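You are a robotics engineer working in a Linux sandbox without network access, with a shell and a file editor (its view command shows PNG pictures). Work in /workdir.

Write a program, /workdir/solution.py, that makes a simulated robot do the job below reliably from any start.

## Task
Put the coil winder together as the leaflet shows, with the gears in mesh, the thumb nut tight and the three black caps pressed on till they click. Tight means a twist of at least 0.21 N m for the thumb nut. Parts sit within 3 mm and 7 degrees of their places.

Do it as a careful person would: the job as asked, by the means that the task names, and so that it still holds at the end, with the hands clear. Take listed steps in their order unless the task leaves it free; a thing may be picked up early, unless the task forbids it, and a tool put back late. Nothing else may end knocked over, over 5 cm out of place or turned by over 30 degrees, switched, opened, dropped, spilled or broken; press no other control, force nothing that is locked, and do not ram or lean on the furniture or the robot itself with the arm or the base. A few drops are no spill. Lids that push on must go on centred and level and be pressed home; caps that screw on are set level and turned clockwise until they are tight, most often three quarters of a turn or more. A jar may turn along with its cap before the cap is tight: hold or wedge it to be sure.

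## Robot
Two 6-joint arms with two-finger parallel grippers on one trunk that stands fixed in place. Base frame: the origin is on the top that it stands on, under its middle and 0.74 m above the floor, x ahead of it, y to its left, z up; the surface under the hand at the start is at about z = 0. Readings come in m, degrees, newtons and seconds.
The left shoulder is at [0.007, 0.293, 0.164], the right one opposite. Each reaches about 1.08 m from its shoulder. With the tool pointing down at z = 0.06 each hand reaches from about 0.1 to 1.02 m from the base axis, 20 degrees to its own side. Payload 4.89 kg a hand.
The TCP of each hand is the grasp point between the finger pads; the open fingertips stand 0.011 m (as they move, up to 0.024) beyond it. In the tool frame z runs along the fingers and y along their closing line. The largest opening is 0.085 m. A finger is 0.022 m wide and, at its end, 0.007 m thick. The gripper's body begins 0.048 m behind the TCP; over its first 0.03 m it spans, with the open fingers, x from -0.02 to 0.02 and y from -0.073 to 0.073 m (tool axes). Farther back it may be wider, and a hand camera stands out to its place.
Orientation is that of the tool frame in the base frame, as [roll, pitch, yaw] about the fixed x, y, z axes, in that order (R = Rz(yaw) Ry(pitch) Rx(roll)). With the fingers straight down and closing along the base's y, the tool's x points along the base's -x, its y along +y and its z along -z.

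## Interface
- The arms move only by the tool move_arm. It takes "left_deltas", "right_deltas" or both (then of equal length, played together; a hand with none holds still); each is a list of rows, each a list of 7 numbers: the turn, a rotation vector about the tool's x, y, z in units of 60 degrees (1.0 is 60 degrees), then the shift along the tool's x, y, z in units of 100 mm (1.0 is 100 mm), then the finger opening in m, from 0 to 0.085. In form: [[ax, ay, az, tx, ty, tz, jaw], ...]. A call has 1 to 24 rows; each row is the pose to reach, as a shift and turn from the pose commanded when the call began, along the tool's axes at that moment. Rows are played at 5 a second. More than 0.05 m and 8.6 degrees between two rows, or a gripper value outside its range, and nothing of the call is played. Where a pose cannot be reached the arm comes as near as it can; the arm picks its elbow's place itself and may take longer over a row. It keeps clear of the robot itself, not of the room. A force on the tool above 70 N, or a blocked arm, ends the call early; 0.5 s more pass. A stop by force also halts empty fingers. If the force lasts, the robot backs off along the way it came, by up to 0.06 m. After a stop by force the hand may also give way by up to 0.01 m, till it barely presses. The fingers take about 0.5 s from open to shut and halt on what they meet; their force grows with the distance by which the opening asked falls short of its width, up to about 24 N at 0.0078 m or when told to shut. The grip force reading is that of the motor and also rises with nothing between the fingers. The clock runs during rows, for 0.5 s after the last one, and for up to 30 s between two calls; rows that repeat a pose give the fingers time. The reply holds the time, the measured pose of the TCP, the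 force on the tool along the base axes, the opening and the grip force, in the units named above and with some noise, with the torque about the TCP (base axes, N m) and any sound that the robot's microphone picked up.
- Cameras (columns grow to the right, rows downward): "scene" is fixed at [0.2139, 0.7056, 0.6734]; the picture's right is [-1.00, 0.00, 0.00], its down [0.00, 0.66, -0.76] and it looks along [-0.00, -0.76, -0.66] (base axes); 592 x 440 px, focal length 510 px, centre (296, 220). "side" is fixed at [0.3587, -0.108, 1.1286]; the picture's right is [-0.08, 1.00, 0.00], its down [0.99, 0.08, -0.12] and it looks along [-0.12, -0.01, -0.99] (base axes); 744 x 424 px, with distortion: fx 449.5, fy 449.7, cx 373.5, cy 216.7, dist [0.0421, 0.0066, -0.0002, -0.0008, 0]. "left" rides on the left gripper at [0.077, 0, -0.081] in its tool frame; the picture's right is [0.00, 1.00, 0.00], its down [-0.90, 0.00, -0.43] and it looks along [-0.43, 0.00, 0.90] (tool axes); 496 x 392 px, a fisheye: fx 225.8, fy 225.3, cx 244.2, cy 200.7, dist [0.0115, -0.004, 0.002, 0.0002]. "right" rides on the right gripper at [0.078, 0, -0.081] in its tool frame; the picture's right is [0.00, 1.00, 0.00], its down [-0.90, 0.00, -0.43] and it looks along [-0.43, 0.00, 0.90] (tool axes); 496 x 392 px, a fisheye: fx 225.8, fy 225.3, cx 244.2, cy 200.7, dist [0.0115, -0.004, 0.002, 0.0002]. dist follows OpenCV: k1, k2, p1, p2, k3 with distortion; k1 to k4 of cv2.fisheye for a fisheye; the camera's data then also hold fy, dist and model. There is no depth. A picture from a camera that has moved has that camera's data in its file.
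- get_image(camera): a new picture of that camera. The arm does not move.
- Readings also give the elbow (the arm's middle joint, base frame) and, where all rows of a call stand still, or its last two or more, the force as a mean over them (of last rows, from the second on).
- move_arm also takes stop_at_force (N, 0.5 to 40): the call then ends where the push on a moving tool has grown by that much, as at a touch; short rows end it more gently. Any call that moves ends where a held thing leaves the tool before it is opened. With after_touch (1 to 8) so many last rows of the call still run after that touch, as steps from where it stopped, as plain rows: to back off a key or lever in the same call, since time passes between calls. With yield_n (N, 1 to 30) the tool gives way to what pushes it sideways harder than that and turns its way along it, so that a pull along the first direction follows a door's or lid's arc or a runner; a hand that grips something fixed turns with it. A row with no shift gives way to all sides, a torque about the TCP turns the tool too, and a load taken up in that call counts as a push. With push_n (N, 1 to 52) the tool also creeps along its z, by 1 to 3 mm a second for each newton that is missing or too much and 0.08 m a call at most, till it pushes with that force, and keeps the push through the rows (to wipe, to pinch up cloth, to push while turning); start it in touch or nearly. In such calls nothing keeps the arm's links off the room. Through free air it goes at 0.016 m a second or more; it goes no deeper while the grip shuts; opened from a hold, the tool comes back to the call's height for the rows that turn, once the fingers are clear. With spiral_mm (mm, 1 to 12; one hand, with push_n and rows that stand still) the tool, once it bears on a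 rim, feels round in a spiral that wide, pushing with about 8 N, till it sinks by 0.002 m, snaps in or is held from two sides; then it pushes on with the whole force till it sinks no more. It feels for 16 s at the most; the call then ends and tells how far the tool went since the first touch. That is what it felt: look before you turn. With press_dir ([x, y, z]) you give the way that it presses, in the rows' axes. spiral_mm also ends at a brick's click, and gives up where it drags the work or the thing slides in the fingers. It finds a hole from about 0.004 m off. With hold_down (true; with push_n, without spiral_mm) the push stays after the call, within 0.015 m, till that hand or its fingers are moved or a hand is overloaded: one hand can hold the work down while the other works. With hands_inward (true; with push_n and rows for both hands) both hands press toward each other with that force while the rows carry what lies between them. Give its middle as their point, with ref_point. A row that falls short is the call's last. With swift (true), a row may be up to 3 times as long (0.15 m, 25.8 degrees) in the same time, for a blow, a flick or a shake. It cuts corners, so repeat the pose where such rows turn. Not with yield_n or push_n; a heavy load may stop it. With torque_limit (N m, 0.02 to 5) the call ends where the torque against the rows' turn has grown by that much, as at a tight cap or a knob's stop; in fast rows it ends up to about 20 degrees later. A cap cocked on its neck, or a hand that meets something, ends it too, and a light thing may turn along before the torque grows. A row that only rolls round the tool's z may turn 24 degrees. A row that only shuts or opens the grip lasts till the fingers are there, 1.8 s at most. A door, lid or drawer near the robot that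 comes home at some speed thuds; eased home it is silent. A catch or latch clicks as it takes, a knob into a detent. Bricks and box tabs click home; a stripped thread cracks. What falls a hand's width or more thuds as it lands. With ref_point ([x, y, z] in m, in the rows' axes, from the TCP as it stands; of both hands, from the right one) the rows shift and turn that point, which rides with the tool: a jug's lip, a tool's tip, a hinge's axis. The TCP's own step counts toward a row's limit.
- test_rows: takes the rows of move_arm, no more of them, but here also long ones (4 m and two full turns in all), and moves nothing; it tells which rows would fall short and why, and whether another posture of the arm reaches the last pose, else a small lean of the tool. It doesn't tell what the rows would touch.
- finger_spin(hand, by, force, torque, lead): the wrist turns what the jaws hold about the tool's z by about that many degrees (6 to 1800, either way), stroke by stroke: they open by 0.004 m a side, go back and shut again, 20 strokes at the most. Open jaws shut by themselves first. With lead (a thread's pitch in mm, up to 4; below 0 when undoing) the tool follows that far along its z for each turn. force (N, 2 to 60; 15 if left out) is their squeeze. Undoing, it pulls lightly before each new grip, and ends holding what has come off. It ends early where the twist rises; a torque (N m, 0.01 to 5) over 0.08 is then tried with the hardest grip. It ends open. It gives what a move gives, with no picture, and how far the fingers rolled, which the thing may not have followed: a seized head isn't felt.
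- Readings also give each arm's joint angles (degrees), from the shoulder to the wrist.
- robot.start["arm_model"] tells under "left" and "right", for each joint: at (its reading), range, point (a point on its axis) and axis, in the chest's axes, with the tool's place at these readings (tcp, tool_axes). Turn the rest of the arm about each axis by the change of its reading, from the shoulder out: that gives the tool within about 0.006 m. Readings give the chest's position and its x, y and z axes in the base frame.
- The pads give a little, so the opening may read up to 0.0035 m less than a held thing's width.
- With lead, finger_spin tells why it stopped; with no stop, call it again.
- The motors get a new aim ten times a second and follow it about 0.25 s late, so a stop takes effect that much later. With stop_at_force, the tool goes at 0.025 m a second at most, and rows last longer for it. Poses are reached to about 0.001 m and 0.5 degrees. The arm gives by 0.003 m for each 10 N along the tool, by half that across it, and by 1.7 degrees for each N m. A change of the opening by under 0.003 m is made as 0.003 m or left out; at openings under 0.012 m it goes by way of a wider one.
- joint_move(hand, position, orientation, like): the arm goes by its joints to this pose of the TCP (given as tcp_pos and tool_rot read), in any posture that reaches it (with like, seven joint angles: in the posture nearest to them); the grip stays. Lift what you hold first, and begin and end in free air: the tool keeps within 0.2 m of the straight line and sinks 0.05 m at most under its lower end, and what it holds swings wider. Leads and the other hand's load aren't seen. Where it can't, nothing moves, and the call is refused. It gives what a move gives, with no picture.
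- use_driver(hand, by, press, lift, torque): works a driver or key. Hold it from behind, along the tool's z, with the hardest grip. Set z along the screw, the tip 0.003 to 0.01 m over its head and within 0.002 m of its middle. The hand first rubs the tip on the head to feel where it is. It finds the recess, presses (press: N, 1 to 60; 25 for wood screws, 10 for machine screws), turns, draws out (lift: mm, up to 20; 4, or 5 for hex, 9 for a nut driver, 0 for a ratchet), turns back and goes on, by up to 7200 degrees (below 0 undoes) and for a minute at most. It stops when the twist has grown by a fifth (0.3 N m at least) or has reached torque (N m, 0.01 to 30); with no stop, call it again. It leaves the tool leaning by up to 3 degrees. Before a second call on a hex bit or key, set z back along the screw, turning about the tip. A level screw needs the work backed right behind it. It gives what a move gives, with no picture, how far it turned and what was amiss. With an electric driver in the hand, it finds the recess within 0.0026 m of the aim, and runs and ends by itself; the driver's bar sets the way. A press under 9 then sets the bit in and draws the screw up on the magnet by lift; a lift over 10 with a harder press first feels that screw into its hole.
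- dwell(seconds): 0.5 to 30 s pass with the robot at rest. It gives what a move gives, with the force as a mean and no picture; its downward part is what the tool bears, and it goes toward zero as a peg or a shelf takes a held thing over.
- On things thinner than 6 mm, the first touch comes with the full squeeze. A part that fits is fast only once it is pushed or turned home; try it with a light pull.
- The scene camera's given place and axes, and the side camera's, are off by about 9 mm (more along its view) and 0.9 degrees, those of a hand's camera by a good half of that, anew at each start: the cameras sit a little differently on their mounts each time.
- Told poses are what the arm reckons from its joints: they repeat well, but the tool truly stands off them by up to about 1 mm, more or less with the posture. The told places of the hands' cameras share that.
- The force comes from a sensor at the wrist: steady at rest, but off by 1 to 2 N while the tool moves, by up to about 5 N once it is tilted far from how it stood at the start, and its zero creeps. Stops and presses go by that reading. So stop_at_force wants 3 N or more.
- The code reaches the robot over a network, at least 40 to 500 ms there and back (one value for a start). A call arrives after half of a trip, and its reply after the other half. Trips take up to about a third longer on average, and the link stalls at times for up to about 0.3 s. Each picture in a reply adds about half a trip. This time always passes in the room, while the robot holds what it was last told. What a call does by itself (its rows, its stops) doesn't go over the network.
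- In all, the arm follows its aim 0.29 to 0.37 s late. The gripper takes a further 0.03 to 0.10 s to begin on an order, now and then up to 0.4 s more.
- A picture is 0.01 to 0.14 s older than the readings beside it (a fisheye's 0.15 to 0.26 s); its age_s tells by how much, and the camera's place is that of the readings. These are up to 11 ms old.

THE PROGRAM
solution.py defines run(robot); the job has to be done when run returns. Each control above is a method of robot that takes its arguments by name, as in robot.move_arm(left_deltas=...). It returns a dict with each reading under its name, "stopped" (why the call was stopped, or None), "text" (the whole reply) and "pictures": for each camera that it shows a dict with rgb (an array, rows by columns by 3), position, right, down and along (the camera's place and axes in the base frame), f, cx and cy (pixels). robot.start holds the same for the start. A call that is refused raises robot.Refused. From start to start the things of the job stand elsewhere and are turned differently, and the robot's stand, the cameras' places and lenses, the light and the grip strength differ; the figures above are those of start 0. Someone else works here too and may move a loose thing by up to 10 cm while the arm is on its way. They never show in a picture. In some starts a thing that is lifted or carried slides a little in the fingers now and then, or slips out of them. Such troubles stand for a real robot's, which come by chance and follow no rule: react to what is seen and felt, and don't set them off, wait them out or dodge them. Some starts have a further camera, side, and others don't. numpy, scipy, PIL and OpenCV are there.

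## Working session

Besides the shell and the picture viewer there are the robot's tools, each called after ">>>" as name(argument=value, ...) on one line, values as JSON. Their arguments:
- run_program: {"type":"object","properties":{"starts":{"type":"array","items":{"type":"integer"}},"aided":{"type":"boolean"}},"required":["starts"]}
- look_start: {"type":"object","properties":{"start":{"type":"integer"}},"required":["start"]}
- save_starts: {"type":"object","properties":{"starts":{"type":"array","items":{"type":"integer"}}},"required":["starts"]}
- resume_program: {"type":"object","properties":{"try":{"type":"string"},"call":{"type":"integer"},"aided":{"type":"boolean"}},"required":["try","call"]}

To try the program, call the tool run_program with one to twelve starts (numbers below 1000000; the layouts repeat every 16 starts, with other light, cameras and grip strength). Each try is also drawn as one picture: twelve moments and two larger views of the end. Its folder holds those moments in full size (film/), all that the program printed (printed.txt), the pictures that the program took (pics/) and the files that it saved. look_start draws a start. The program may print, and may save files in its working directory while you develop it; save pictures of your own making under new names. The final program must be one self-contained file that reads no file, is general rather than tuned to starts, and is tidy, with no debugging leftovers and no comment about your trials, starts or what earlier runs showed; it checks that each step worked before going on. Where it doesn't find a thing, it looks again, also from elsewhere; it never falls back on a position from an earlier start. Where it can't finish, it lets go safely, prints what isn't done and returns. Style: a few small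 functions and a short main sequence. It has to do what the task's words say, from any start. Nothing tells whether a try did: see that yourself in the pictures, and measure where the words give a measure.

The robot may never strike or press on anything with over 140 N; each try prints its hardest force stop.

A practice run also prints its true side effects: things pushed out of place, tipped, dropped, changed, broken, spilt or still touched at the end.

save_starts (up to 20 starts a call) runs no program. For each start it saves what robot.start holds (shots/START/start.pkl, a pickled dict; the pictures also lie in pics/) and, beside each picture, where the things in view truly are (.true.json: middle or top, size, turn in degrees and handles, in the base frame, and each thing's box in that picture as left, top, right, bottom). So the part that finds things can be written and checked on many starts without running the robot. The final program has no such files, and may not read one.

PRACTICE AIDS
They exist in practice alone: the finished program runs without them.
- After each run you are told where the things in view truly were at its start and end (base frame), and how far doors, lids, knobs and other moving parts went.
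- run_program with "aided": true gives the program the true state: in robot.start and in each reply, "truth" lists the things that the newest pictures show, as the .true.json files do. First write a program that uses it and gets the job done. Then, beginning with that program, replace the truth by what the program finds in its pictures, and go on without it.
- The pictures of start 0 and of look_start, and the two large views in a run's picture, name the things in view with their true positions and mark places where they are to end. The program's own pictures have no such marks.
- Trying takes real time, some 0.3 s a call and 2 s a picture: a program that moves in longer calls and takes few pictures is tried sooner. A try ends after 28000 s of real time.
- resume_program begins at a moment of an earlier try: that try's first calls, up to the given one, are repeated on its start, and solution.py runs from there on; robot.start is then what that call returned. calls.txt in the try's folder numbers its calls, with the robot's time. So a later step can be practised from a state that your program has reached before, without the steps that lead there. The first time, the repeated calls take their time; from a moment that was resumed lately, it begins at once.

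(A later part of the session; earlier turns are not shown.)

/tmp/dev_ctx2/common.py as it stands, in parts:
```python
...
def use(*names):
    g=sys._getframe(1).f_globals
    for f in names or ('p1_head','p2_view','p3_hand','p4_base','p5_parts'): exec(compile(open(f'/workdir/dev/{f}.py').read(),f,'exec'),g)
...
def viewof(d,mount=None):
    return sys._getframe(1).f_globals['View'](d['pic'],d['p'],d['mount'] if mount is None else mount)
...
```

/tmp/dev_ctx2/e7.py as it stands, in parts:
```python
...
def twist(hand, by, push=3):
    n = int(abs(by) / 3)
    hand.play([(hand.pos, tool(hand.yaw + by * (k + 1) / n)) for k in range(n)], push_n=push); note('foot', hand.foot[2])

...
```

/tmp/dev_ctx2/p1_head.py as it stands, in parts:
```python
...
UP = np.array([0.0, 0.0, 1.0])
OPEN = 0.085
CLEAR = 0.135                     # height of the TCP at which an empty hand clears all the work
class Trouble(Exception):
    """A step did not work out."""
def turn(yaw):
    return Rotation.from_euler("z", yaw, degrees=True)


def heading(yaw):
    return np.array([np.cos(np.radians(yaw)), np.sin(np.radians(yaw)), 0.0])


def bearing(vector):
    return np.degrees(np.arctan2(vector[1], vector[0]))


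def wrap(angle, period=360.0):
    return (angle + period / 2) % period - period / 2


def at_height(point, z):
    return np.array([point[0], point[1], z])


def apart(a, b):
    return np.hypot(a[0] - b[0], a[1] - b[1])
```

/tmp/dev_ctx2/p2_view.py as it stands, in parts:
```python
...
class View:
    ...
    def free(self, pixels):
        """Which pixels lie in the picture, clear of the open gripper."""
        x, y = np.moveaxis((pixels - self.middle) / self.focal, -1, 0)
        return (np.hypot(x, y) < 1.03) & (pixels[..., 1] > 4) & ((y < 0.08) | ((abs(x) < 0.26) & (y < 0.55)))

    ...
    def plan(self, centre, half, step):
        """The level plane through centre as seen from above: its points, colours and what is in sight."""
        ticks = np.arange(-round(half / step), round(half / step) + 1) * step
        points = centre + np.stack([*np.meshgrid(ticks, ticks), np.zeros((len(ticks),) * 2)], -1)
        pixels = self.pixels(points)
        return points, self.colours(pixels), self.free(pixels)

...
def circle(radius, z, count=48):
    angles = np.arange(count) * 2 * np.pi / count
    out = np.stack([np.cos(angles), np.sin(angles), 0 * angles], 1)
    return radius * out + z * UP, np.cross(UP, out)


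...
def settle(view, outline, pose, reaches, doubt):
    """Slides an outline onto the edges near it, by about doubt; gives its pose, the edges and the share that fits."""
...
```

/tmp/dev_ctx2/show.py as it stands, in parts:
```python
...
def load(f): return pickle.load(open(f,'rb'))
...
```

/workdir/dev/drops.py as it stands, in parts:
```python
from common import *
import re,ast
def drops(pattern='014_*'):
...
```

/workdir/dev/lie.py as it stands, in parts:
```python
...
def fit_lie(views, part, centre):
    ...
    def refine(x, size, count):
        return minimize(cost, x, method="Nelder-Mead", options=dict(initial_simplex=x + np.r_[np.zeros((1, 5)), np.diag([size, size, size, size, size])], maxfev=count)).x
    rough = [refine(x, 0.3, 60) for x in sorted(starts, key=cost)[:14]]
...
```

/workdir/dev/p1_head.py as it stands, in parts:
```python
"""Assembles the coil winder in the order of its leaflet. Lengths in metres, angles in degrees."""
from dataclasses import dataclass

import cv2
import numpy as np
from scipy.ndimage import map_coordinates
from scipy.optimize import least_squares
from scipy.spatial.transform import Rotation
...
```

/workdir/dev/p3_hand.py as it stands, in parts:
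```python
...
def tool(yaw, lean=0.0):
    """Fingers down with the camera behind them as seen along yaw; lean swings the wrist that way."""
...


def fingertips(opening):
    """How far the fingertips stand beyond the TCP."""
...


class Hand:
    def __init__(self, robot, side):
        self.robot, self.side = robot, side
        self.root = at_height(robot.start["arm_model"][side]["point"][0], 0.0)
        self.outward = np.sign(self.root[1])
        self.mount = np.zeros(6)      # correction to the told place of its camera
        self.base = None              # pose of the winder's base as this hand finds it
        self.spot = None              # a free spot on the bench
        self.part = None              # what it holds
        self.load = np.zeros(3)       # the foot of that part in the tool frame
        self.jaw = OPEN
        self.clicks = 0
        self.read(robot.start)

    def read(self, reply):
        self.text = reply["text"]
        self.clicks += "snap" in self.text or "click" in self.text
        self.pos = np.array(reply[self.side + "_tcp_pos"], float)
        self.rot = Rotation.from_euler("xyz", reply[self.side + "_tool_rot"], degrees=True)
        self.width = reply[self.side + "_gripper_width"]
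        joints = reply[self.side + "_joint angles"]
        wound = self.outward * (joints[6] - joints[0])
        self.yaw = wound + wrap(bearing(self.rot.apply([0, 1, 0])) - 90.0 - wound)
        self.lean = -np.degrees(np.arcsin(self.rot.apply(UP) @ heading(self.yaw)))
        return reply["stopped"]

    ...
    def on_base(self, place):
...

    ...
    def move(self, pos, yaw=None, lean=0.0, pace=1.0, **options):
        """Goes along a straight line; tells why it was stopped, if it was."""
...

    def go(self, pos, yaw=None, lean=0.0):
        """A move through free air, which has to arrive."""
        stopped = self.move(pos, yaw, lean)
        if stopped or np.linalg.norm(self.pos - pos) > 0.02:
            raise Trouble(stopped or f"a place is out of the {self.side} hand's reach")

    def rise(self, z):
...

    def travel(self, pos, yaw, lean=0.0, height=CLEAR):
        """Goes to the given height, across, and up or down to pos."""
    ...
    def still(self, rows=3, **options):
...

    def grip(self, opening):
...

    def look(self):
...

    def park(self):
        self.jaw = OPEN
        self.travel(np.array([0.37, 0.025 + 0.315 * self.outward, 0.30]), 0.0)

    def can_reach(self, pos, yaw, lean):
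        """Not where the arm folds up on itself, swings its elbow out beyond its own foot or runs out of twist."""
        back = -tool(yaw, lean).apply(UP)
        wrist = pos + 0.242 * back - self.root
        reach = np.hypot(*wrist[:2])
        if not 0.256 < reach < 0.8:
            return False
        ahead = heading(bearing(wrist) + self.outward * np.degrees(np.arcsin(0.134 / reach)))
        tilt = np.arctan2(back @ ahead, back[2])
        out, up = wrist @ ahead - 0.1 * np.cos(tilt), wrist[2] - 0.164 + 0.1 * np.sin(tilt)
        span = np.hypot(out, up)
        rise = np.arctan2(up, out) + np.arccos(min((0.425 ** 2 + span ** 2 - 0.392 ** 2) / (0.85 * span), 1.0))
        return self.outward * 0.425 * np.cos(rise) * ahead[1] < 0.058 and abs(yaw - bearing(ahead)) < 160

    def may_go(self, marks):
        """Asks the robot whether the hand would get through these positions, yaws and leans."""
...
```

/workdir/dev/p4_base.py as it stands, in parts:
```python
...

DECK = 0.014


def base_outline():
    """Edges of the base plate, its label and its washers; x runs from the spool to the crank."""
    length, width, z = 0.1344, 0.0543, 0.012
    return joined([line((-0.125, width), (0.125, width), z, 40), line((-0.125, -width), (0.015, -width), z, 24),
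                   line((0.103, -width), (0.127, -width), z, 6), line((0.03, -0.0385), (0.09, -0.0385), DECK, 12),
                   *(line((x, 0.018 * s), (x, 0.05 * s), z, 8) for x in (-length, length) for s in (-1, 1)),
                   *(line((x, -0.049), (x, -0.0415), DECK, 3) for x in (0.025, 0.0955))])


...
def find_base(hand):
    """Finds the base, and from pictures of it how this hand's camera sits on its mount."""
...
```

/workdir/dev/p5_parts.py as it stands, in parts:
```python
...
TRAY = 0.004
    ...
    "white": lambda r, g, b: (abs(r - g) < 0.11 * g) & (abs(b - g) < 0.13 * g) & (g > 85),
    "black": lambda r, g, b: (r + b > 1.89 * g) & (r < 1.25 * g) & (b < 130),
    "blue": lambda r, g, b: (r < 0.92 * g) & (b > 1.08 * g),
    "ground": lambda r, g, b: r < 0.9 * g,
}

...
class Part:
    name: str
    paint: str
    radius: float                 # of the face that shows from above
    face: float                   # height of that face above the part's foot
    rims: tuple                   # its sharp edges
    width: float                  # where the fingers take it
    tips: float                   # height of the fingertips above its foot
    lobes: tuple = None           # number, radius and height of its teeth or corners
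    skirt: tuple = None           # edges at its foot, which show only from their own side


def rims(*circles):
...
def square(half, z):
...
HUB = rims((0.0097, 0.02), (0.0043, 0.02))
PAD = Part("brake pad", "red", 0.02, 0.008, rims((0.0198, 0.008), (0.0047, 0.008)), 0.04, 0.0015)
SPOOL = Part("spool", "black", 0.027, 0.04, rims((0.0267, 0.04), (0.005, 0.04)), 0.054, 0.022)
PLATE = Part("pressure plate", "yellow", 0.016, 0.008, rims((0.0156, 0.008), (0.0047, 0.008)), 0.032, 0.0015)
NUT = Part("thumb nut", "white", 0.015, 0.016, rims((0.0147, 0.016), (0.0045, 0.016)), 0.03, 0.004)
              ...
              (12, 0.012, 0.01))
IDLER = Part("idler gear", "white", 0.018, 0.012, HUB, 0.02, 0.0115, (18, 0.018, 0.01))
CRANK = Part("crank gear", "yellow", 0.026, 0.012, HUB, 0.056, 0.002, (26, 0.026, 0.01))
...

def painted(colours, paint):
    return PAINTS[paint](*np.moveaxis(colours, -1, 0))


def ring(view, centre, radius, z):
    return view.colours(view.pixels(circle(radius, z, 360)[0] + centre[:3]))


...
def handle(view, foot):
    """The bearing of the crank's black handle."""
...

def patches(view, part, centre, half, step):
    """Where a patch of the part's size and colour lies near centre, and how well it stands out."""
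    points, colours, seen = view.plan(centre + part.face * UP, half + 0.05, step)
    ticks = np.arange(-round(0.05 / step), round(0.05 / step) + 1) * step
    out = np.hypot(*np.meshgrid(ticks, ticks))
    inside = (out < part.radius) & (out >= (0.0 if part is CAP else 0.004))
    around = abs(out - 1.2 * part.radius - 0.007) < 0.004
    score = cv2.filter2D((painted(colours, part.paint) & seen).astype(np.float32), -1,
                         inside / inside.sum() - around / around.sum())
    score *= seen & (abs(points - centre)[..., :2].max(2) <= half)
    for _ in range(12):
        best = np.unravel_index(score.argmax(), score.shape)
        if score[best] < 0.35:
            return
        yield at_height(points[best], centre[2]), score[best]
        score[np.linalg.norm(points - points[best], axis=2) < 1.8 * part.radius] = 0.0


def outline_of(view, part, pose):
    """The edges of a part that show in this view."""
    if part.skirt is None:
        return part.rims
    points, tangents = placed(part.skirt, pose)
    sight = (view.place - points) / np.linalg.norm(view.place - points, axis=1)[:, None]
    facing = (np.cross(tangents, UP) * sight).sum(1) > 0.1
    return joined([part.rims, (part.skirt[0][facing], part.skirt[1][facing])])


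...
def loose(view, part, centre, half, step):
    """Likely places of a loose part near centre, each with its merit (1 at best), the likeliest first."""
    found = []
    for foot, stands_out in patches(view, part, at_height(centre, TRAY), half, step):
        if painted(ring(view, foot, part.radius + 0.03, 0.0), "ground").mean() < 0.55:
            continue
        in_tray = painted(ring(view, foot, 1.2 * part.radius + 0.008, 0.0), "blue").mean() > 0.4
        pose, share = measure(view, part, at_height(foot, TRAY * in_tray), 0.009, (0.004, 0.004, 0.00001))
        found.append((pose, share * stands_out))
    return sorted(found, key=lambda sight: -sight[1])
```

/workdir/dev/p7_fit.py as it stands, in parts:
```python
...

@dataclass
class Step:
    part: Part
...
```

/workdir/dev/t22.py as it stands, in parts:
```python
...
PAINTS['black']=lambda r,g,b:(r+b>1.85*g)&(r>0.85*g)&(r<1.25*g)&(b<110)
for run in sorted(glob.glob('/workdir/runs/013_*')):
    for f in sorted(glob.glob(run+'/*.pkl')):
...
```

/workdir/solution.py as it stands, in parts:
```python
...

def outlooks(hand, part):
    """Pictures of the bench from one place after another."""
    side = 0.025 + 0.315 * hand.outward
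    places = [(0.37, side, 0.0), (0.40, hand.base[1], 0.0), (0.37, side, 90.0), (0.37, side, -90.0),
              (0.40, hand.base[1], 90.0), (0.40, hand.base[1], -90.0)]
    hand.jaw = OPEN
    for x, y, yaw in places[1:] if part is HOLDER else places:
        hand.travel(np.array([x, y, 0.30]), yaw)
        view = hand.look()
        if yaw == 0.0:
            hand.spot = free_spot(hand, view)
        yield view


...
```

```bash
cd /workdir/dev; mkdir -p old3; cp p*.py spy.py old3/
python - <<'E'
import re
def sub(f,a,b,n=1):
    s=open(f).read(); assert s.count(a)>=1,(f,a); open(f,'w').write(s.replace(a,b) if n==0 else s.replace(a,b,n))
sub('p1_head.py','from scipy.optimize import least_squares','from scipy.optimize import least_squares, minimize')
sub('p1_head.py','''from dataclasses import dataclass
''','''from dataclasses import dataclass
from itertools import chain, product
''')
s=open('p3_hand.py').read()
a=s.index('        self.mount = np.zeros(6)'); b=s.index('        self.read(robot.start)')
s=s[:a]+'''        self.home = np.array([0.37, 0.025 + 0.315 * self.outward, 0.30])
        self.mount = np.zeros(6)      # correction to the told place of its camera
        self.base = None              # pose of the winder's base as this hand finds it
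        self.columns = {}             # what stands in the way, as upright cylinders: x, y, radius and top
        self.survey = None            # its latest picture of the bench from above
        self.mishaps = {}             # where it lost or missed a part
        self.misses = []              # places and yaws at which a grasp failed
        self.part = None              # what it holds
        self.load = np.zeros(3)       # the foot of that part in the tool frame
        self.slant = 0.0              # the lean at which that part stands upright
        self.askew = 180.0            # the base's yaw less the hand's when that part goes on
        self.jaw = OPEN
        self.clicks = 0
'''+s[b:]
s=s.replace('''        self.lean = -np.degrees(np.arcsin(self.rot.apply(UP) @ heading(self.yaw)))
''','''        back = -self.rot.apply(UP)
        self.lean = np.degrees(np.arctan2(back @ heading(self.yaw), back[2]))
''')
s=s.replace('''    def go(self, pos''','''    def touch(self, pos, lean=0.0):
        """Creeps towards pos until it meets something."""
        return self.move(pos, lean=lean, pace=0.06, stop_at_force=4)

    def go(self, pos''')
s=s.replace("self.travel(np.array([0.37, 0.025 + 0.315 * self.outward, 0.30]), 0.0)","self.travel(self.home, 0.0)")
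s=s.replace('''        """Not where the arm folds up on itself, swings its elbow out beyond its own foot or runs out of twist."""''',
'''        """Not where the arm folds up, comes down low, swings its elbow out beyond its foot or runs out of twist."""''')
s=s.replace('''        return self.outward * 0.425 * np.cos(rise) * ahead[1] < 0.058 and abs(yaw - bearing(ahead)) < 160
''','''        return up > 0.01 and self.outward * 0.425 * np.cos(rise) * ahead[1] < 0.058 and abs(yaw - bearing(ahead)) < 160

    def room(self, pos, yaw, lean, opening):
        """The least gap between the hand at this pose and the winder."""
        points = pos + tool(yaw, lean).apply(hull(opening))
        u, v, z = turn(-self.base[3]).apply(points - self.base[:3]).T
        gaps = [np.max([abs(u) - PLATE_SIZE[0], abs(v) - PLATE_SIZE[1], z - PLATE_SIZE[2]], 0)]
        gaps += [np.maximum(apart(points.T, column) - column[2], z - column[3]) for column in self.columns.values()]
        return np.min(gaps)
''')
s=s.replace('''class Hand:''','''def hull(opening):
    """Points on the fingers, their links, the gripper's body, the wrist and the camera, in the tool frame."""
    tip, gap = fingertips(opening), opening / 2
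    boxes = [((-0.011, 0.011), (gap, gap + 0.008), (tip - 0.03, tip)),
             ((-0.014, 0.014), (gap, gap + 0.025), (-0.048, tip - 0.035)),
             ((-0.02, 0.02), (0.0, 0.073), (-0.09, -0.048)), ((-0.045, 0.045), (0.0, 0.045), (-0.2, -0.1)),
             ((0.04, 0.1), (0.0, 0.025), (-0.1, -0.055))]
    points = np.array([point for box in boxes for point in product(*(np.linspace(*span, 6) for span in box))])
    return np.r_[points, points * [1, -1, 1]]


class Hand:''')
open('p3_hand.py','w').write(s)
sub('p4_base.py','DECK = 0.014\n','PLATE_SIZE = (0.1344, 0.0543, 0.012)          # half its length, half its width and its height\nDECK = 0.014\n')
sub('p4_base.py','length, width, z = 0.1344, 0.0543, 0.012','length, width, z = PLATE_SIZE')
s=open('p5_parts.py').read()
s=s.replace('''(r + b > 1.89 * g) & (r < 1.25 * g) & (b < 130),
''','''(r + b > 1.89 * g) & (r < 1.25 * g) & (b < 130) & ((r > 0.88 * g) | (g < 95)),
    "grey": lambda r, g, b: (r + b > 1.89 * g) & (r < 1.25 * g) & ((r > 0.88 * g) | ((g < 95) & (b < 130))),
''')
s=s.replace('''    "ground": lambda r, g, b: r < 0.9 * g,
''','''    "mat": lambda r, g, b: (r < 0.92 * g) & (b < 1.08 * g),
    "ground": lambda r, g, b: r < 0.9 * g,
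''')
s=s.replace('@dataclass\nclass Part','@dataclass(eq=False)\nclass Part')
s=s.replace('''    lobes: tuple = None ''','''    body: tuple = ()              # its shape as cylinders (radius, bottom, top); a fallen part is taken by the first
    lobes: tuple = None ''')
a=s.index('PAD = Part'); b=s.index('def painted')
s=s[:a]+'''PAD = Part("brake pad", "red", 0.02, 0.008, rims((0.0198, 0.008), (0.0047, 0.008)), 0.04, 0.0015,
           ((0.02, 0.0, 0.008),))
SPOOL = Part("spool", "black", 0.027, 0.04, rims((0.0267, 0.04), (0.005, 0.04)), 0.054, 0.022, ((0.026, 0.0, 0.04),))
PLATE = Part("pressure plate", "yellow", 0.016, 0.008, rims((0.0156, 0.008), (0.0047, 0.008)), 0.032, 0.0015,
             ((0.016, 0.0, 0.008),))
NUT = Part("thumb nut", "white", 0.015, 0.016, rims((0.0147, 0.016), (0.0045, 0.016)), 0.03, 0.004,
           ((0.015, 0.0, 0.016),))
PULLEY = Part("guide pulley", "pink", 0.017, 0.014, rims((0.0171, 0.014), (0.0044, 0.014)), 0.034, 0.0015,
              ((0.017, 0.0, 0.014),))
PINION = Part("chuck pinion", "brass", 0.008, 0.036, rims((0.008, 0.036), (0.0034, 0.036)), 0.016, 0.018,
              ((0.008, 0.012, 0.036), (0.0135, 0.0, 0.01)), (12, 0.012, 0.01))
IDLER = Part("idler gear", "white", 0.018, 0.012, HUB, 0.02, 0.0115,
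             ((0.0195, 0.0, 0.01), (0.01, 0.01, 0.02)), (18, 0.018, 0.01))
CRANK = Part("crank gear", "yellow", 0.026, 0.012, HUB, 0.056, 0.002,
             ((0.0275, 0.0, 0.01), (0.01, 0.01, 0.02)), (26, 0.026, 0.01))
CAP = Part("cap", "black", 0.0085, 0.014, rims((0.0084, 0.0138)), 0.017, 0.003,
           ((0.0085, 0.0, 0.014),), skirt=rims((0.0083, 0.0)))
MANDREL = Part("mandrel", "black", 0.007, 0.0265, None, 0.014, 0.017,
               ((0.0068, 0.0145, 0.0265), (0.0025, 0.0, 0.0145), (0.002, 0.0265, 0.056)))
HOLDER = Part("holder", "black", 0.024, 0.018, square(0.0238, 0.018), 0.048, 0.0,
              lobes=(4, 0.029, 0.018), skirt=square(0.0238, 0.0))
REVERSIBLE = (PAD, SPOOL, PLATE, NUT, PULLEY)


'''+s[b:]
a=s.index('def patches'); b=s.index('def outline_of')
s=s[:a]+'''def patches(points, marked, sought, radius, bore, least):
    """Where the marks of a plan form a round patch, among the sought points, and how well it stands out."""
    step = apart(points[0, 0], points[0, 1])
    ticks = np.arange(-round(0.05 / step), round(0.05 / step) + 1) * step
    out = np.hypot(*np.meshgrid(ticks, ticks))
    inside, around = (out < radius) & (out >= bore), abs(out - 1.2 * radius - 0.007) < 0.004
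    score = sought * cv2.filter2D(marked.astype(np.float32), -1, inside / inside.sum() - around / around.sum())
    for _ in range(12):
        best = np.unravel_index(score.argmax(), score.shape)
        if score[best] < least:
            return
        yield points[best], score[best]
        score[np.linalg.norm(points - points[best], axis=2) < 1.8 * radius] = 0.0


'''+s[b:]
s=s.replace('''    found = []
    for foot, stands_out in patches(view, part, at_height(centre, TRAY), half, step):
        if''','''    points, colours, seen = view.plan(at_height(centre, TRAY + part.face), half + 0.05, step)
    sought = seen & (abs(points[..., :2] - centre[:2]).max(2) <= half)
    found = []
    for face, stands_out in patches(points, seen & painted(colours, part.paint), sought, part.radius,
                                    0.0 if part is CAP else 0.004, 0.35):
        foot = at_height(face, TRAY)
        if''')
s=s.replace('''def ring(view''','''def share_of(view, paint, centre, yaw, along, aside):
    """How much of a level rectangle beside centre is seen to have this colour."""
    grid = np.array(list(product(np.linspace(*along, 25), np.linspace(-aside, aside, 15), [0.0])))
    pixels = view.pixels(centre + turn(yaw).apply(grid))
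    return np.mean(painted(view.colours(pixels), paint) & view.free(pixels))


def ring(view''')
open('p5_parts.py','w').write(s)
E
cat > p6_pick.py <<'E'


# ---------------------------------------------------------------- finding and taking upright parts

LIFT = 0.06
MOST_LEAN = 60.0


def outlooks(hand, near):
    """Pictures of the bench from one place after another, the nearer place first."""
    places = sorted([hand.home, np.array([0.40, hand.base[1], 0.30])], key=lambda place: apart(place, near))
    hand.jaw = OPEN
    for place, yaw in [(place, 0.0) for place in places] + list(product(places, (90.0, -90.0))):
        hand.travel(place, yaw)
        view = hand.look()
        if yaw == 0.0:
            hand.survey = view
        yield view


def off_base(hand, view, part, pose):
    """Is this a part of its own, rather than something that stands on the base?"""
    face = pose[:3] + part.face * UP
    for z in (DECK, 0.04, 0.07, 0.094):
        seen = face + (view.place - face) * (z - face[2]) / (view.place[2] - face[2])
        u, v, _ = turn(-hand.base[3]).apply(seen - hand.base[:3])
        if abs(u) < 0.14 and abs(v) < (0.055 if z == DECK else 0.03):
            return False
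    return True


def standing(hand, part):
    """Places where the part seems to stand: clear sightings at once, doubtful ones after all outlooks."""
    doubtful = []
    for view in outlooks(hand, hand.base if part is HOLDER else hand.home):
        found = [sight for sight in loose(view, part, view.place, 0.3, 0.002) if off_base(hand, view, part, sight[0])]
        note("outlook", [(p[:3].round(3).tolist(), round(m, 2)) for p, m in found[:3]])
        if found and found[0][1] > 0.42:
            yield found.pop(0)[0]
        doubtful += found
    for pose, merit in sorted(doubtful, key=lambda sight: -sight[1])[:3]:
        if merit > 0.3:
            yield pose


def grasp_pose(part, foot, yaw, lean):
    """Where the TCP has to be; a leaning finger takes the part near its lowest corner."""
    aside = 0.008 * min(lean / 30.0, 1.0)
    contact = foot[:3] + (part.tips + (0.011 - aside) * np.sin(np.radians(lean))) * UP
    return contact + tool(yaw, lean).apply([aside, 0.0, -fingertips(part.width)])


def approaches(hand, foot):
    """The yaws and leans with which the hand can take a part here, the handiest first."""
    outward = bearing(foot[:3] - hand.root)
    for lean in range(0, 45, 4):
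        for aside in sorted(range(-90, 91, 15), key=abs):
            if hand.can_reach(at_height(foot, 0.1 if lean else CLEAR), outward + aside, lean):
                yield outward + aside, lean


def first_free(hand, grasp, options):
    """The first of these yaws and leans with which the arm gets to its grasp clear of the robot."""
    for yaw, lean in list(options)[:40]:
        pos = grasp(yaw, lean)
        above = pos - LIFT * tool(yaw, lean).apply(UP)
        if hand.may_go([[*mark, yaw, lean] for mark in (above, pos, pos + LIFT * UP)]):
            return yaw, lean
        note("not free", round(yaw), lean)
    raise Trouble("it lies out of reach")


def clutter(view, contact, width, yaw):
    """How far the places for the two fingers are from plain ground."""
    out, along = np.meshgrid(width / 2 + np.arange(0.004, 0.016, 0.002), np.arange(-0.012, 0.013, 0.002))
    worst = 0.0
    for side in (-1, 1):
        points = contact + np.multiply.outer(side * out, heading(yaw + 90))
        colours = view.colours(view.pixels(points + np.multiply.outer(along, heading(yaw))))
        worst = max(worst, 1.0 - painted(colours, "ground").mean() + colours.std((0, 1)).max() / 60)
    return max(worst, 0.45)


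def hover(hand, part, pose):
    """Goes over a part and looks again, following it if it has moved; gives its pose and the picture, or None."""
    for _ in range(3):
        hand.jaw = OPEN
        yaw, lean = first_free(hand, lambda *angles: grasp_pose(part, pose, *angles), approaches(hand, pose))
        above = grasp_pose(part, pose, yaw, lean) - LIFT * tool(yaw, lean).apply(UP)
        hand.travel(above, yaw, lean, height=0.11 if lean else CLEAR)
        view = hand.look()
        found = loose(view, part, pose, 0.11, 0.0012)
        note("hover", [(p[:3].round(4).tolist(), round(m, 2)) for p, m in found[:3]])
        found = [p for p, merit in found if merit > 0.45 and off_base(hand, view, part, p)]
        if not found:
            break
        aim, pose = pose, min(found, key=lambda p: apart(p, pose))
        if apart(aim, pose) < 0.012:
            return pose, view
    back_out(hand)


def back_out(hand):
    """Comes upright and clear of everything, away from the arm's foot."""
    hand.rise(0.1)
    if apart(hand.pos, hand.root) < 0.29:
        hand.go(at_height(hand.home, CLEAR), lean=hand.lean)
    hand.rise(CLEAR)
    if abs(hand.lean) > 2:
        hand.go(hand.pos)


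def close_on(hand, part, width):
    hand.grip(width - (0.0035 if part is PAD else 0.014))
    return hand.width > hand.jaw + 0.0005


def take(hand, part, foot, yaw, lean):
    hand.jaw = min(part.width + 0.014, OPEN)
    grasp = grasp_pose(part, foot, yaw, lean)
    hand.go(grasp - 0.045 * tool(yaw, lean).apply(UP), yaw, lean)
    if hand.move(grasp, yaw, lean, stop_at_force=5):
        hand.misses.append((foot, yaw))
        raise Trouble("the fingers met something beside it")
    close_on(hand, part, part.width)
    if abs(hand.width - part.width) > 0.0045:
        raise Trouble("it is not in the hand")
    hand.part, hand.slant, hand.askew = part, lean, 180.0
    hand.load = hand.rot.inv().apply(foot[:3] - hand.pos) * [1, 0, 1]


def release(hand):
    hand.grip(hand.width + 0.014)
    hand.part = None
    hand.rise(hand.pos[2] + LIFT)


def bare_spot(hand):
    """A spot beside the base, and a yaw at which the hand has room to lean over it."""
    def roomy(spot, yaw):
        return (share_of(hand.survey, "mat", spot, yaw, (-0.045, 0.045), 0.045)
                + share_of(hand.survey, "ground", spot, yaw, (-0.1, 0.16), 0.06)
                + 0.2 * share_of(hand.survey, "ground", spot, yaw, (0.16, 0.3), 0.06) - 0.05 * apart(spot, hand.home))

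    spots = [hand.on_base([u, v, 0.0]) for u in np.arange(-0.18, 0.181, 0.03) for v in (-0.115, 0.11)]
    options = [(spot, yaw) for spot in spots for yaw in range(-120, 121, 15)
               if hand.can_reach(spot + CLEAR * UP, yaw, 0.0) and hand.can_reach(spot + 0.015 * UP, yaw, MOST_LEAN)]
    for spot, yaw in sorted(options, key=lambda option: -roomy(*option)):
        marks = [[*spot[:2], z, yaw, lean] for z, lean in ((CLEAR, 0.0), (0.07, MOST_LEAN), (0.015, MOST_LEAN))]
        if hand.room(spot + 0.015 * UP, yaw, MOST_LEAN, 0.07) > 0.008 and hand.may_go(marks):
            note("lane", spot.round(3), yaw, round(roomy(spot, yaw), 3))
            return spot, yaw
    raise Trouble("there is no room to set it down")


def put_down(hand):
    """Sets what the hand holds on a bare spot, as near upright as the hand can turn it; gives that spot."""
    back_out(hand)
    spot, yaw = bare_spot(hand)
    lean = np.clip(hand.slant - 90.0 * (hand.part is MANDREL), 0.0, MOST_LEAN)
    pos = spot - tool(yaw, lean).apply(hand.load)
    hand.travel(at_height(pos, CLEAR), yaw)
    hand.go(at_height(pos, 0.07), yaw, lean)
    hand.touch(at_height(pos, 0.005), lean)
    release(hand)
    back_out(hand)
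    return spot


def missed(hand, place, yaw):
    """How often a grasp like this one has failed here."""
    return sum(apart(place, there) < 0.01 and abs(wrap(yaw - tried, 180.0)) < 25 for there, tried in hand.misses)


def grasp_angles(hand, part, pose, view):
    """The yaw and lean for a grasp; the crank is taken with its handle in line with the camera."""
    options = list(approaches(hand, pose))
    if part is CRANK and options[0][1] == 0:
        towards = handle(view, pose)
        return min(((towards + 180 * k, 0) for k in range(-2, 3)), key=lambda option: abs(option[0] - options[0][0]))
    options.sort(key=lambda option: clutter(view, pose[:3] + part.tips * UP, part.width, option[0])
                 + missed(hand, pose, option[0]) + 0.02 * option[1] + 0.001 * abs(option[0] - hand.yaw))
    return first_free(hand, lambda *angles: grasp_pose(part, pose, *angles), options)


def take_upright(hand, part, pose):
    """Takes a part that stands near pose, setting it down in between if it stands too near the arm's foot."""
    for _ in range(2):
        sight = hover(hand, HOLDER if part is MANDREL else part, pose)
        if not sight:
            return
        pose, view = sight
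        if part is MANDREL:
            return take(hand, part, at_height(pose, 0.004), hand.yaw, 0.0)
        yaw, lean = grasp_angles(hand, part, pose, view)
        take(hand, part, pose, yaw, lean)
        if part is CRANK:
            hand.askew = wrap(handle(view, pose) - yaw)
        if not lean:
            return
        pose = put_down(hand)
E
cat > p7_fallen.py <<'E'


# ---------------------------------------------------------------- parts that have fallen

def drum(radius, bottom, top):
    return np.r_[circle(radius, bottom, 20)[0], circle(radius, top, 20)[0]]


def silhouette(drums, shape):
    mask = np.zeros(shape, np.uint8)
    for pixels in np.round(16 * drums).astype(np.int32):
        cv2.fillConvexPoly(mask, cv2.convexHull(pixels), 1, shift=4)
    return mask


def clues(hand, view, part):
    """The picture at twice its size as 1 where the part may be, -1 for ground and 0.3 for other things."""
    pixels = np.stack(np.meshgrid(*(np.arange(2 * size) / 2 for size in view.rgb.shape[1::-1])), -1)
    colours = cv2.GaussianBlur(view.colours(pixels), (0, 0), 1.2)
    known = np.array([[x, y, 0.0] + drum(radius + 0.001, min(DECK, top / 2), top)
                      for x, y, radius, top in hand.columns.values()])
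    own = painted(colours, "grey" if part in (SPOOL, MANDREL) else part.paint)
    own &= silhouette(2 * view.pixels(known), own.shape) == 0
    return (np.where(own, 1.0, np.where(painted(colours, "ground"), -1.0, 0.3)) * view.free(pixels)).astype(np.float32)


def sample(picture, pixels):
    return map_coordinates(picture, 2 * np.moveaxis(pixels, -1, 0)[::-1], order=0)


def strays(hand, part):
    """Places of patches in the part's colour that belong to nothing known, those near the mishap first."""
    mishap, tried = hand.mishaps.get(part, hand.base), []
    for view in outlooks(hand, mishap):
        for pose, merit in loose(view, HOLDER, hand.base, 0.3, 0.002)[:1]:
            if merit > 0.35 and off_base(hand, view, HOLDER, pose):
                hand.columns.update(holder=(*pose[:2], 0.033, 0.018), pin=(*pose[:2], 0.007, 0.06))
        points, _, seen = view.plan(at_height(view.place, 0.012), 0.4, 0.002)
        flat = np.moveaxis(points, -1, 0)
        sought = seen & (flat[0] > 0.09) & (apart(flat, hand.root) > 0.14) & (apart(flat, hand.root) < 0.75)
        own = sample(clues(hand, view, part), view.pixels(points)) > 0.9
        found = list(patches(points, own, sought, part.body[0][0], 0.0, 0.2))
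        for centre, score in sorted(found, key=lambda patch: apart(patch[0], mishap) - 0.3 * patch[1])[:4]:
            if (painted(ring(view, centre, 0.06, 0.0), "ground").mean() > 0.5
                    and all(apart(centre, other) > 0.02 for other in tried)):
                tried.append(centre)
                note("stray", centre.round(3), round(score, 2))
                yield centre


def views_round(hand, centre):
    """Close pictures of a place from three sides, as far as the hand gets round it."""
    outward = bearing(centre - hand.root)
    station = hand.root + max(apart(centre, hand.root), 0.3) * heading(outward)
    hand.jaw, views = OPEN, []
    for yaw in outward + np.array([-115, 0, 115, 60, -60]):
        places = [station - 0.02 * heading(yaw) + z * UP for z in (0.065, 0.09, 0.115, CLEAR)]
        pos = next(place for place in places if hand.room(place, yaw, 0.0, OPEN) > 0.008 or place is places[-1])
        if (len(views) < 3 and share_of(hand.survey, "white", pos * [1, 1, 0], yaw, (-0.13, -0.07), 0.03) < 0.4
                and hand.can_reach(at_height(pos, CLEAR), yaw, 0.0)
                and hand.may_go([[*at_height(pos, CLEAR), yaw, 0.0], [*pos, yaw, 0.0]])):
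            hand.travel(pos, yaw)
            views.append(hand.look())
    return views


def fit_shape(views, maps, part, near):
    """The centre and axis at which the part's shape covers the clues best, and how well (1 at best)."""
    radius, bottom, top = part.body[0]
    shape = np.array([drum(*cylinder) for cylinder in part.body]) - (bottom + top) / 2 * UP
    ticks = np.arange(-0.024, 0.025, 0.002)
    grid = at_height(near, 0.0) + np.array(list(product(ticks, ticks, np.arange(0.004, 0.06, 0.002))))
    centre = grid[np.argmax(sum(sample(cv2.GaussianBlur(clue, (0, 0), 1400 * radius), view.pixels(grid))
                                for view, clue in zip(views, maps)))]
    corners = [np.maximum(2 * view.pixels(centre) - 150, 0).astype(int) for view in views]
    crops = [clue[y:y + 300, x:x + 300] for clue, (x, y) in zip(maps, corners)]

    def cover(x):
        points = centre + 0.01 * x[:3] + shape @ Rotation.from_rotvec([*x[3:], 0.0]).as_matrix().T
        return [silhouette(2 * view.pixels(points) - corner, crop.shape)
                for view, corner, crop in zip(views, corners, crops)]

    def cost(x):
        return -sum(cv2.mean(crop, mask)[0] * cv2.countNonZero(mask) for crop, mask in zip(crops, cover(x)))

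    def refine(x, size, count):
        simplex = x + size * np.eye(6, 5)
        return minimize(cost, x, method="Nelder-Mead", options={"initial_simplex": simplex, "maxfev": count}).x

    starts = [np.r_[0, 0, 0, np.radians(tilt) * heading(yaw)[:2]]
              for tilt, every in ((10, 120), (50, 30), (90, 20), (130, 30), (170, 120)) for yaw in range(0, 360, every)]
    rough = sorted((refine(x, 0.3, 60) for x in sorted(starts, key=cost)[:12]), key=cost)
    best = min((refine(refine(x, 0.2, 120), 0.1, 120) for x in rough[:4]), key=cost)
    merits = [cv2.mean(crop, mask)[0] - np.mean(crop[cv2.dilate(mask, np.ones((21, 21)))
                                                     > cv2.dilate(mask, np.ones((7, 7)))] > 0.9)
              for crop, mask in zip(crops, cover(best))]
    return centre + 0.01 * best[:3], Rotation.from_rotvec([*best[3:], 0.0]).apply(UP), np.mean(merits)


def bore_shows(views, centre, end):
    """How much darker than its rim the middle of a cap's end face is, in the pictures that face it."""
    frame = Rotation.align_vectors([end], [UP])[0]
    contrasts = []
    for view in views:
        sight = view.place - centre
        if sight @ end > 0.3 * np.linalg.norm(sight):
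            middle, rim = (view.colours(view.pixels(centre + frame.apply(rims(*circles)[0])))[:, 1] for circles in
                           (((0.001, 0.007), (0.002, 0.007), (0.003, 0.007)), ((0.0062, 0.007),)))
            contrasts.append(1.0 - np.percentile(middle, 20) / np.median(rim))
    note("bore", end.round(1), np.round(contrasts, 2))
    return max(contrasts, default=0.22)


def examine(hand, part, near):
    """The centre and the axis (from foot to top) of a part that lies near here in any way, or None."""
    views = views_round(hand, near)
    if len(views) < 2:
        return None
    centre, axis, merit = fit_shape(views, [clues(hand, view, part) for view in views], part, near)
    if part in REVERSIBLE:
        axis *= np.sign(axis[2])
    elif part is CAP:
        axis *= np.sign(bore_shows(views, centre, -axis) - bore_shows(views, centre, axis)) or 1.0
    elif part in (IDLER, CRANK) and abs(axis[2]) > 0.35:
        on_mat = share_of(hand.survey, "mat", at_height(centre, 0.0), 0.0, (-0.04, 0.04), 0.04) > 0.95
        inverted = abs(axis[2]) < 0.9 or (on_mat and centre[2] > 0.011)
        axis *= np.sign(axis[2]) * (-1.0 if inverted else 1.0)
    note("lie", centre.round(4), "tilt", round(np.degrees(np.arccos(axis[2]))), "to", round(bearing(axis)), "merit", round(merit, 2))
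    return (centre, axis, views[0]) if merit > 0.3 else None


def slant_of(part, axis, yaw, lean):
    """The lean that stands a part with this axis upright, once it is taken at this yaw and lean."""
    tilt = np.degrees(np.arctan2(axis @ heading(yaw), axis[2]))
    return MOST_LEAN + wrap(lean - tilt - MOST_LEAN, 180.0 if part in REVERSIBLE and abs(tilt) > 45 else 360.0)


def seize(hand, part, centre, axis, view):
    """Takes a fallen part, if it can in such a way that leaning the hand will stand it up."""
    radius, bottom, top = part.body[0]

    def span(yaw):
        crooked = abs(axis @ heading(yaw + 90))
        return 2 * radius * np.sqrt(1 - crooked ** 2) + (top - bottom) * crooked

    def grasp(yaw, lean, depth=0.002):
        return centre + tool(yaw, lean).apply([np.clip(0.003 + lean / 4000, 0.0, 0.008), 0.0,
                                               depth - fingertips(span(yaw))])

    def drawback(yaw, lean):
        crooked = abs(axis @ heading(yaw + 90))
        short = abs(slant_of(part, axis, yaw, lean) - 30.0) - 30.0
        blocked = lean < 0 and share_of(hand.survey, "ground", at_height(centre, 0.0), yaw, (-0.15, -0.05), 0.04) < 0.97
        gap = min(hand.room(grasp(yaw, lean), yaw, lean, span(yaw) + 0.012), 0.002)
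        return (min(crooked, 1.3 - crooked if len(part.body) == 1 else 1.0) * (0.6 if part is CAP else 2.0)
                + 0.01 * max(short - (10.0 if part is MANDREL else 30.0), 0.0) ** 0.8 + 0.004 * abs(lean) + 9 * blocked
                - 300 * gap + missed(hand, centre, yaw) + 0.5 * clutter(view, centre, span(yaw), yaw))

    yaws = bearing(axis) + np.arange(-360, 361, 15)
    options = [(yaw, lean) for yaw in yaws for lean in (-24, -16, 0, 8, 16, 24, 32, 44)
               if hand.can_reach(at_height(centre, 0.1), yaw, lean)]
    yaw, lean = first_free(hand, grasp, sorted(options, key=lambda option: drawback(*option)))
    note("seize", round(yaw), lean, "slant", round(slant_of(part, axis, yaw, lean)), "drawback", round(drawback(yaw, lean), 2))
    hand.jaw = min(span(yaw) + 0.012, OPEN)
    back = -tool(yaw, lean).apply(UP)
    hand.travel(grasp(yaw, lean) + 0.05 * back, yaw, lean)
    hand.misses.append((centre, yaw))
    if hand.touch(grasp(yaw, lean, 0.007), lean):
        hand.go(hand.pos + 0.0015 * back, yaw, lean)
    if (hand.pos - grasp(yaw, lean)) @ back > 0.006 or not close_on(hand, part, min(span(yaw), 2 * radius)):
        raise Trouble("the fingers did not get hold of it")
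    hand.misses.pop()
    hand.part, hand.slant, hand.askew = part, slant_of(part, axis, yaw, lean), -35.0
    hand.load = (hand.rot.inv().apply(centre - hand.pos) * [1, 0, 1]
                 - (bottom + top) / 2 * tool(0.0, hand.slant).inv().apply(UP))


def righted(hand, part):
    """Finds fallen parts and stands them up on a bare spot; a mandrel, which cannot stand, is kept in the hand."""
    for place in strays(hand, part):
        for turns in range(6):
            lie = examine(hand, part, place)
            if lie is None:
                break
            centre, axis, _ = lie
            if axis[2] > 0.9 and (turns or part is MANDREL):
                yield centre
                break
            seize(hand, part, *lie)
            if part is MANDREL and 0 < hand.slant < 80:
                yield centre
            place = put_down(hand)


def pick(hand, part):
    """Finds the part and takes it; after a mishap it is first looked at from all sides."""
    searches = [standing(hand, HOLDER if part is MANDREL else part), righted(hand, part)]
    for pose in chain(*searches[::-1 if part in hand.mishaps else 1]):
        if not hand.part:
            take_upright(hand, part, pose)
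        if hand.part:
            return
    raise Trouble("it was not found")
E
cat > p8_fit.py <<'E'


# ---------------------------------------------------------------- fitting parts

SPOOL_POST = (-0.0976, 0.0, 0.088)            # tips of the posts on the base
PULLEY_POST = (-0.0356, -0.022, 0.059)
PINION_POST = (0.0162, 0.0, 0.030)
IDLER_POST = (0.0467, 0.0, 0.046)
CRANK_POST = (0.0912, 0.0, 0.046)
CHUCK = (0.0162, 0.0, 0.0518)
TABS = ((-0.146, 0.0, 0.005), (0.146, 0.0, 0.005))


@dataclass
class Step:
    part: Part
    post: tuple
    seat: float                   # height of the part's foot once it is set on
    finish: object = None         # what has to be done to it then


def over(hand, step, z, yaw):
    """Where the TCP has to be for the held part's foot to stand over its post at this height."""
    return at_height(hand.on_base(step.post), z) - tool(yaw, hand.slant).apply(hand.load)


def line_up(hand, step):
    yaw = wrap(hand.base[3] - hand.askew)
    back_out(hand)
    hand.travel(over(hand, step, step.post[2] + 0.012, yaw), yaw, hand.slant)


def mesh(hand, step):
    """Turns a gear to and fro under a light push until its teeth have dropped between its neighbour's."""
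    yaw = hand.yaw
    for aside in (20, -20, 25, -25, 25, -25):
        if hand.foot[2] > step.seat + 0.007:
            hand.move(hand.pos, yaw + aside, pace=0.35, push_n=3)
            note("foot", round(hand.foot[2], 4))
    hand.touch(over(hand, step, step.seat - 0.003, hand.yaw))
    if hand.foot[2] > step.seat + 0.007:
        raise Trouble("its teeth did not mesh")
    if step.part is CRANK:
        hand.move(over(hand, step, hand.foot[2] + 0.0005, yaw), yaw, pace=0.5)


def lower(hand, step):
    """Slides the held part down its post, feeling for the bore if it bears on the tip, and lets it go."""
    entered = max(step.post[2] - 0.005, step.seat + 0.0015)
    goal = over(hand, step, step.seat - 0.003, hand.yaw)
    hand.touch(at_height(goal, max(goal[2], step.post[2] - 0.045)), hand.slant)
    note("foot", round(hand.foot[2], 4), "seat", step.seat)
    for width in (4, 8):
        if hand.foot[2] > entered:
            hand.still(push_n=8, spiral_mm=width, press_dir=hand.rot.inv().apply(-UP).tolist())
            note("foot", round(hand.foot[2], 4))
    if hand.foot[2] > entered:
        raise Trouble("it did not go on")
    if step.part in (IDLER, CRANK):
        mesh(hand, step)
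    release(hand)


def on_post(hand, step):
    """The height of the part's foot on its post, or None if it is not there."""
    part, post = step.part, hand.on_base(step.post)
    above = at_height(post, max(post[2] + 0.045 + 0.02 * (part in (SPOOL, MANDREL)), 0.11))
    hand.jaw = OPEN
    if abs(hand.lean) > 2:
        back_out(hand)
    hand.travel(above, hand.base[3] + 180, height=above[2] if apart(above, hand.pos) < 0.01 else CLEAR)
    view = hand.look()
    if part in (CAP, MANDREL):
        dark = painted(ring(view, at_height(post, step.seat), 0.004, part.face - 0.008), "black").mean()
        note("on post", round(dark, 2))
        return step.seat if dark > 0.65 else None
    sights = []
    for z in np.arange(step.seat - 0.008 * (part is NUT), post[2] + 0.001, 0.003):
        pose, _, share = settle(view, part.rims, np.r_[post[:2], z, 0.0], (2.5, 1.5), (0.0005, 0.0005, 0.002, 0.001))
        if share > 0.25 and painted(ring(view, pose, 0.7 * part.radius, part.face), part.paint).mean() > 0.72:
            sights.append((share, pose[2]))
    note("on post", np.round(max(sights, default=(0, 0)), 4), "seat", step.seat)
    return max(sights, default=(0.0, None))[1]


def tighten(hand, step, height):
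    """Spins the nut down its thread until the wrist feels the twist."""
    take(hand, NUT, at_height(hand.on_base(step.post), height), hand.yaw, 0.0)
    hand.part, hand.jaw = None, NUT.width + 0.014
    for _ in range(6):
        stopped = hand.read(hand.robot.finger_spin(hand=hand.side, by=1800, force=24, torque=0.3, lead=1.5))
        if stopped:
            break
        hand.move(at_height(hand.on_base(step.post), hand.pos[2]))
    release(hand)
    if "torque asked" not in str(stopped) or (on_post(hand, step) or 1.0) > 0.0805:
        raise Trouble("it is not tight")


def press(hand, step, height):
    """Presses the cap with shut fingertips, harder and harder until it clicks."""
    hand.grip(0.0)
    top = at_height(hand.on_base(step.post), height + CAP.face + fingertips(0.0))
    hand.go(top + 0.008 * UP)
    hand.touch(top - 0.004 * UP)
    note("cap top off", round(hand.pos[2] - top[2], 4))
    for force in (15, 30, 48):
        if not hand.clicks:
            hand.still(7, push_n=force)
    note("cap top off", round(hand.pos[2] - top[2], 4), hand.clicks)
    hand.rise(hand.pos[2] + LIFT)
    if not hand.clicks:
        raise Trouble("it did not click")


STEPS = [Step(PAD, SPOOL_POST, 0.014), Step(SPOOL, SPOOL_POST, 0.022), Step(PAD, SPOOL_POST, 0.062),
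         Step(PLATE, SPOOL_POST, 0.070), Step(NUT, SPOOL_POST, 0.0854, tighten), Step(PULLEY, PULLEY_POST, 0.035),
         Step(PINION, PINION_POST, 0.0158), Step(IDLER, IDLER_POST, 0.0158), Step(CRANK, CRANK_POST, 0.0158),
         Step(CAP, PULLEY_POST, 0.051, press), Step(CAP, IDLER_POST, 0.0385, press),
         Step(CAP, CRANK_POST, 0.0385, press), Step(MANDREL, CHUCK, 0.037)]


def map_winder(hand, done):
    """Notes the posts with their washers, the tabs and the parts that are on so far as things in the way."""
    posts = (SPOOL_POST, PULLEY_POST, PINION_POST, IDLER_POST, CRANK_POST)
    columns = [(post, 0.004, post[2]) for post in posts] + [(post, 0.008, 0.016) for post in posts]
    columns += [(tab, 0.016, tab[2]) for tab in TABS]
    columns += [(step.post, radius, min(step.seat + top, 0.094)) for step in done for radius, _, top in step.part.body]
    columns += [(np.add(step.post, [0.018, 0, 0]), 0.008, 0.054) for step in done if step.part is CRANK]
    hand.columns.update(enumerate((*hand.on_base(place)[:2], radius, top) for place, radius, top in columns))


def let_go(hand):
    """Sets down what the hand still holds and comes clear."""
    if hand.part and hand.width > hand.jaw + 0.0005:
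        hand.mishaps[hand.part] = put_down(hand)
    else:
        release(hand)
        back_out(hand)


def fit(hand, step):
    """Does one step of the leaflet, going by what the hand's camera shows on the post after each move."""
    hand.clicks = 0
    for attempt in range(12):
        try:
            if hand.part or hand.pos[2] < 0.1 or abs(hand.lean) > 2:
                let_go(hand)
            height = on_post(hand, step) if attempt else None
            if height is None:
                if attempt:
                    hand.mishaps.setdefault(step.part, hand.pos)
                pick(hand, step.part)
                line_up(hand, step)
                lower(hand, step)
            elif height > step.seat + 0.0085:
                take(hand, step.part, at_height(hand.on_base(step.post), height), hand.yaw, 0.0)
                lower(hand, step)
            else:
                return step.finish and step.finish(hand, step, height)
        except Trouble as trouble:
            print(f"{step.part.name}: {trouble}")
            note("TROUBLE", step.part.name, trouble)
            hand.mishaps[step.part] = hand.pos
    raise Trouble(f"the {step.part.name} could not be fitted")


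def run(robot):
    left, right = Hand(robot, "left"), Hand(robot, "right")
    left.park()
    right.park()
    for hand in (right, left):
        find_base(hand)
        note(hand.side, hand.mount, hand.base)
        hand.park()
    for count, step in enumerate(STEPS):
        robot.tag = step.part.name
        note("STEP", step.part.name)
        hand = left if step.part in REVERSIBLE else right
        if step.part is PINION:
            left.park()
        map_winder(hand, STEPS[:count])
        try:
            fit(hand, step)
        except Trouble as trouble:
            print("not done:", trouble)
            note("GAVE UP", trouble)
    right.park()
E
git mv p7_fit.py old3/p7_fit.py 2>/dev/null || rm p7_fit.py
cat > build.sh <<'E'
#!/bin/bash
cd /workdir/dev; cat p1_head.py p2_view.py p3_hand.py p4_base.py p5_parts.py p6_pick.py p7_fallen.py p8_fit.py "$@" > ../solution.py; python -m pyflakes ../solution.py 2>/dev/null; python -c "import ast;ast.parse(open('/workdir/solution.py').read())"
E
cat > offline.py <<'E'
from drops import *
ALL=('p1_head','p2_view','p3_hand','p4_base','p5_parts','p6_pick','p7_fallen','p8_fit')
def fake_hand(d,g,done=0):
    h=g['Hand'].__new__(g['Hand']); h.side=d['side']; h.outward=1 if h.side=='left' else -1
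    h.root=np.array([0.007,0.293*h.outward,0]); h.home=np.array([0.37,0.025+0.315*h.outward,0.3])
    h.base=d['base']; h.columns={}; h.mishaps={}; h.misses=[]; h.may_go=lambda m:True; h.mount=d['mount']
    g['map_winder'](h,g['STEPS'][:done]); return h
E
cat > t24.py <<'E'
from offline import *
use(*ALL)
def note(*a): print('   ',*a,end='')
PARTS={s.part.name:s.part for s in STEPS}
for run in sorted(glob.glob('/workdir/runs/013_*')):
    seen=set()
    for f in sorted(glob.glob(run+'/*.pkl')):
        d=load(f)
        if 'outlooks' in d['who'] and (d['side'],d['tag']) in (('left','pressure plate'),('right','idler gear'),('right','mandrel')) and d['tag'] not in seen:
            seen.add(d['tag'])
            h=fake_hand(d,globals(),[s.part.name for s in STEPS].index(d['tag'])); h.survey=viewof(d)
            t0=time.time(); bare_spot(h)
    print('',run[-7:],d['base'][:2].round(2),round(time.time()-t0,1))
E
python t24.py
```

```text
    lane [0.387 0.261 0.   ] -90 2.159    lane [0.388 0.14  0.   ] 60 2.05    lane [0.388 0.23  0.   ] 105 2.174 start10 [0.28 0.08] 0.2
    lane [0.437 0.21  0.   ] -90 2.155    lane [ 0.212 -0.119  0.   ] -75 2.188    lane [0.437 0.18  0.   ] 105 2.176 start11 [0.33 0.03] 0.2
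    lane [0.436 0.21  0.   ] -90 2.162    lane [ 0.212 -0.12   0.   ] -75 2.175    lane [0.437 0.18  0.   ] 105 2.173 start17 [0.33 0.03] 0.2
    lane [0.387 0.1   0.   ] 75 2.177    lane [0.387 0.1   0.   ] 75 2.134    lane [0.387 0.13  0.   ] 90 2.179 _start2 [ 0.28 -0.02] 0.2
    lane [0.387 0.26  0.   ] -90 2.156    lane [0.388 0.14  0.   ] 60 2.038    lane [0.388 0.23  0.   ] 105 2.173 start26 [0.28 0.08] 0.2
    lane [0.437 0.211 0.   ] -90 2.103    lane [ 0.212 -0.119  0.   ] -75 2.172    lane [0.437 0.181 0.   ] 105 2.176 _start3 [0.33 0.03] 0.2
    lane [0.437 0.211 0.   ] -90 2.164    lane [ 0.211 -0.12   0.   ] -75 2.16    lane [0.437 0.18  0.   ] 105 2.176 start33 [0.33 0.03] 0.2
    lane [0.437 0.08  0.   ] 90 2.187    lane [0.438 0.08  0.   ] 90 2.168    lane [0.438 0.08  0.   ] 90 2.181 _start5 [ 0.33 -0.07] 0.2
    lane [0.387 0.1   0.   ] 75 2.183    lane [ 0.387 -0.11   0.   ] -60 2.172    lane [0.387 0.13  0.   ] 90 2.179 _start6 [ 0.28 -0.02] 0.1
    lane [0.437 0.09  0.   ] 60 2.023    lane [ 0.436 -0.09   0.   ] -75 1.965    lane [0.437 0.18  0.   ] 105 2.12 _start7 [0.33 0.03] 0.2
    lane [0.437 0.09  0.   ] 60 1.995    lane [ 0.437 -0.15   0.   ] -30 2.133    lane [0.212 0.18  0.   ] 75 2.143 _start8 [0.33 0.03] 0.2
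    lane [ 0.437 -0.09   0.   ] -75 2.068    lane [ 0.212 -0.12   0.   ] -75 2.177    lane [0.437 0.18  0.   ] 105 2.168 _start9 [0.33 0.03] 0.2
```

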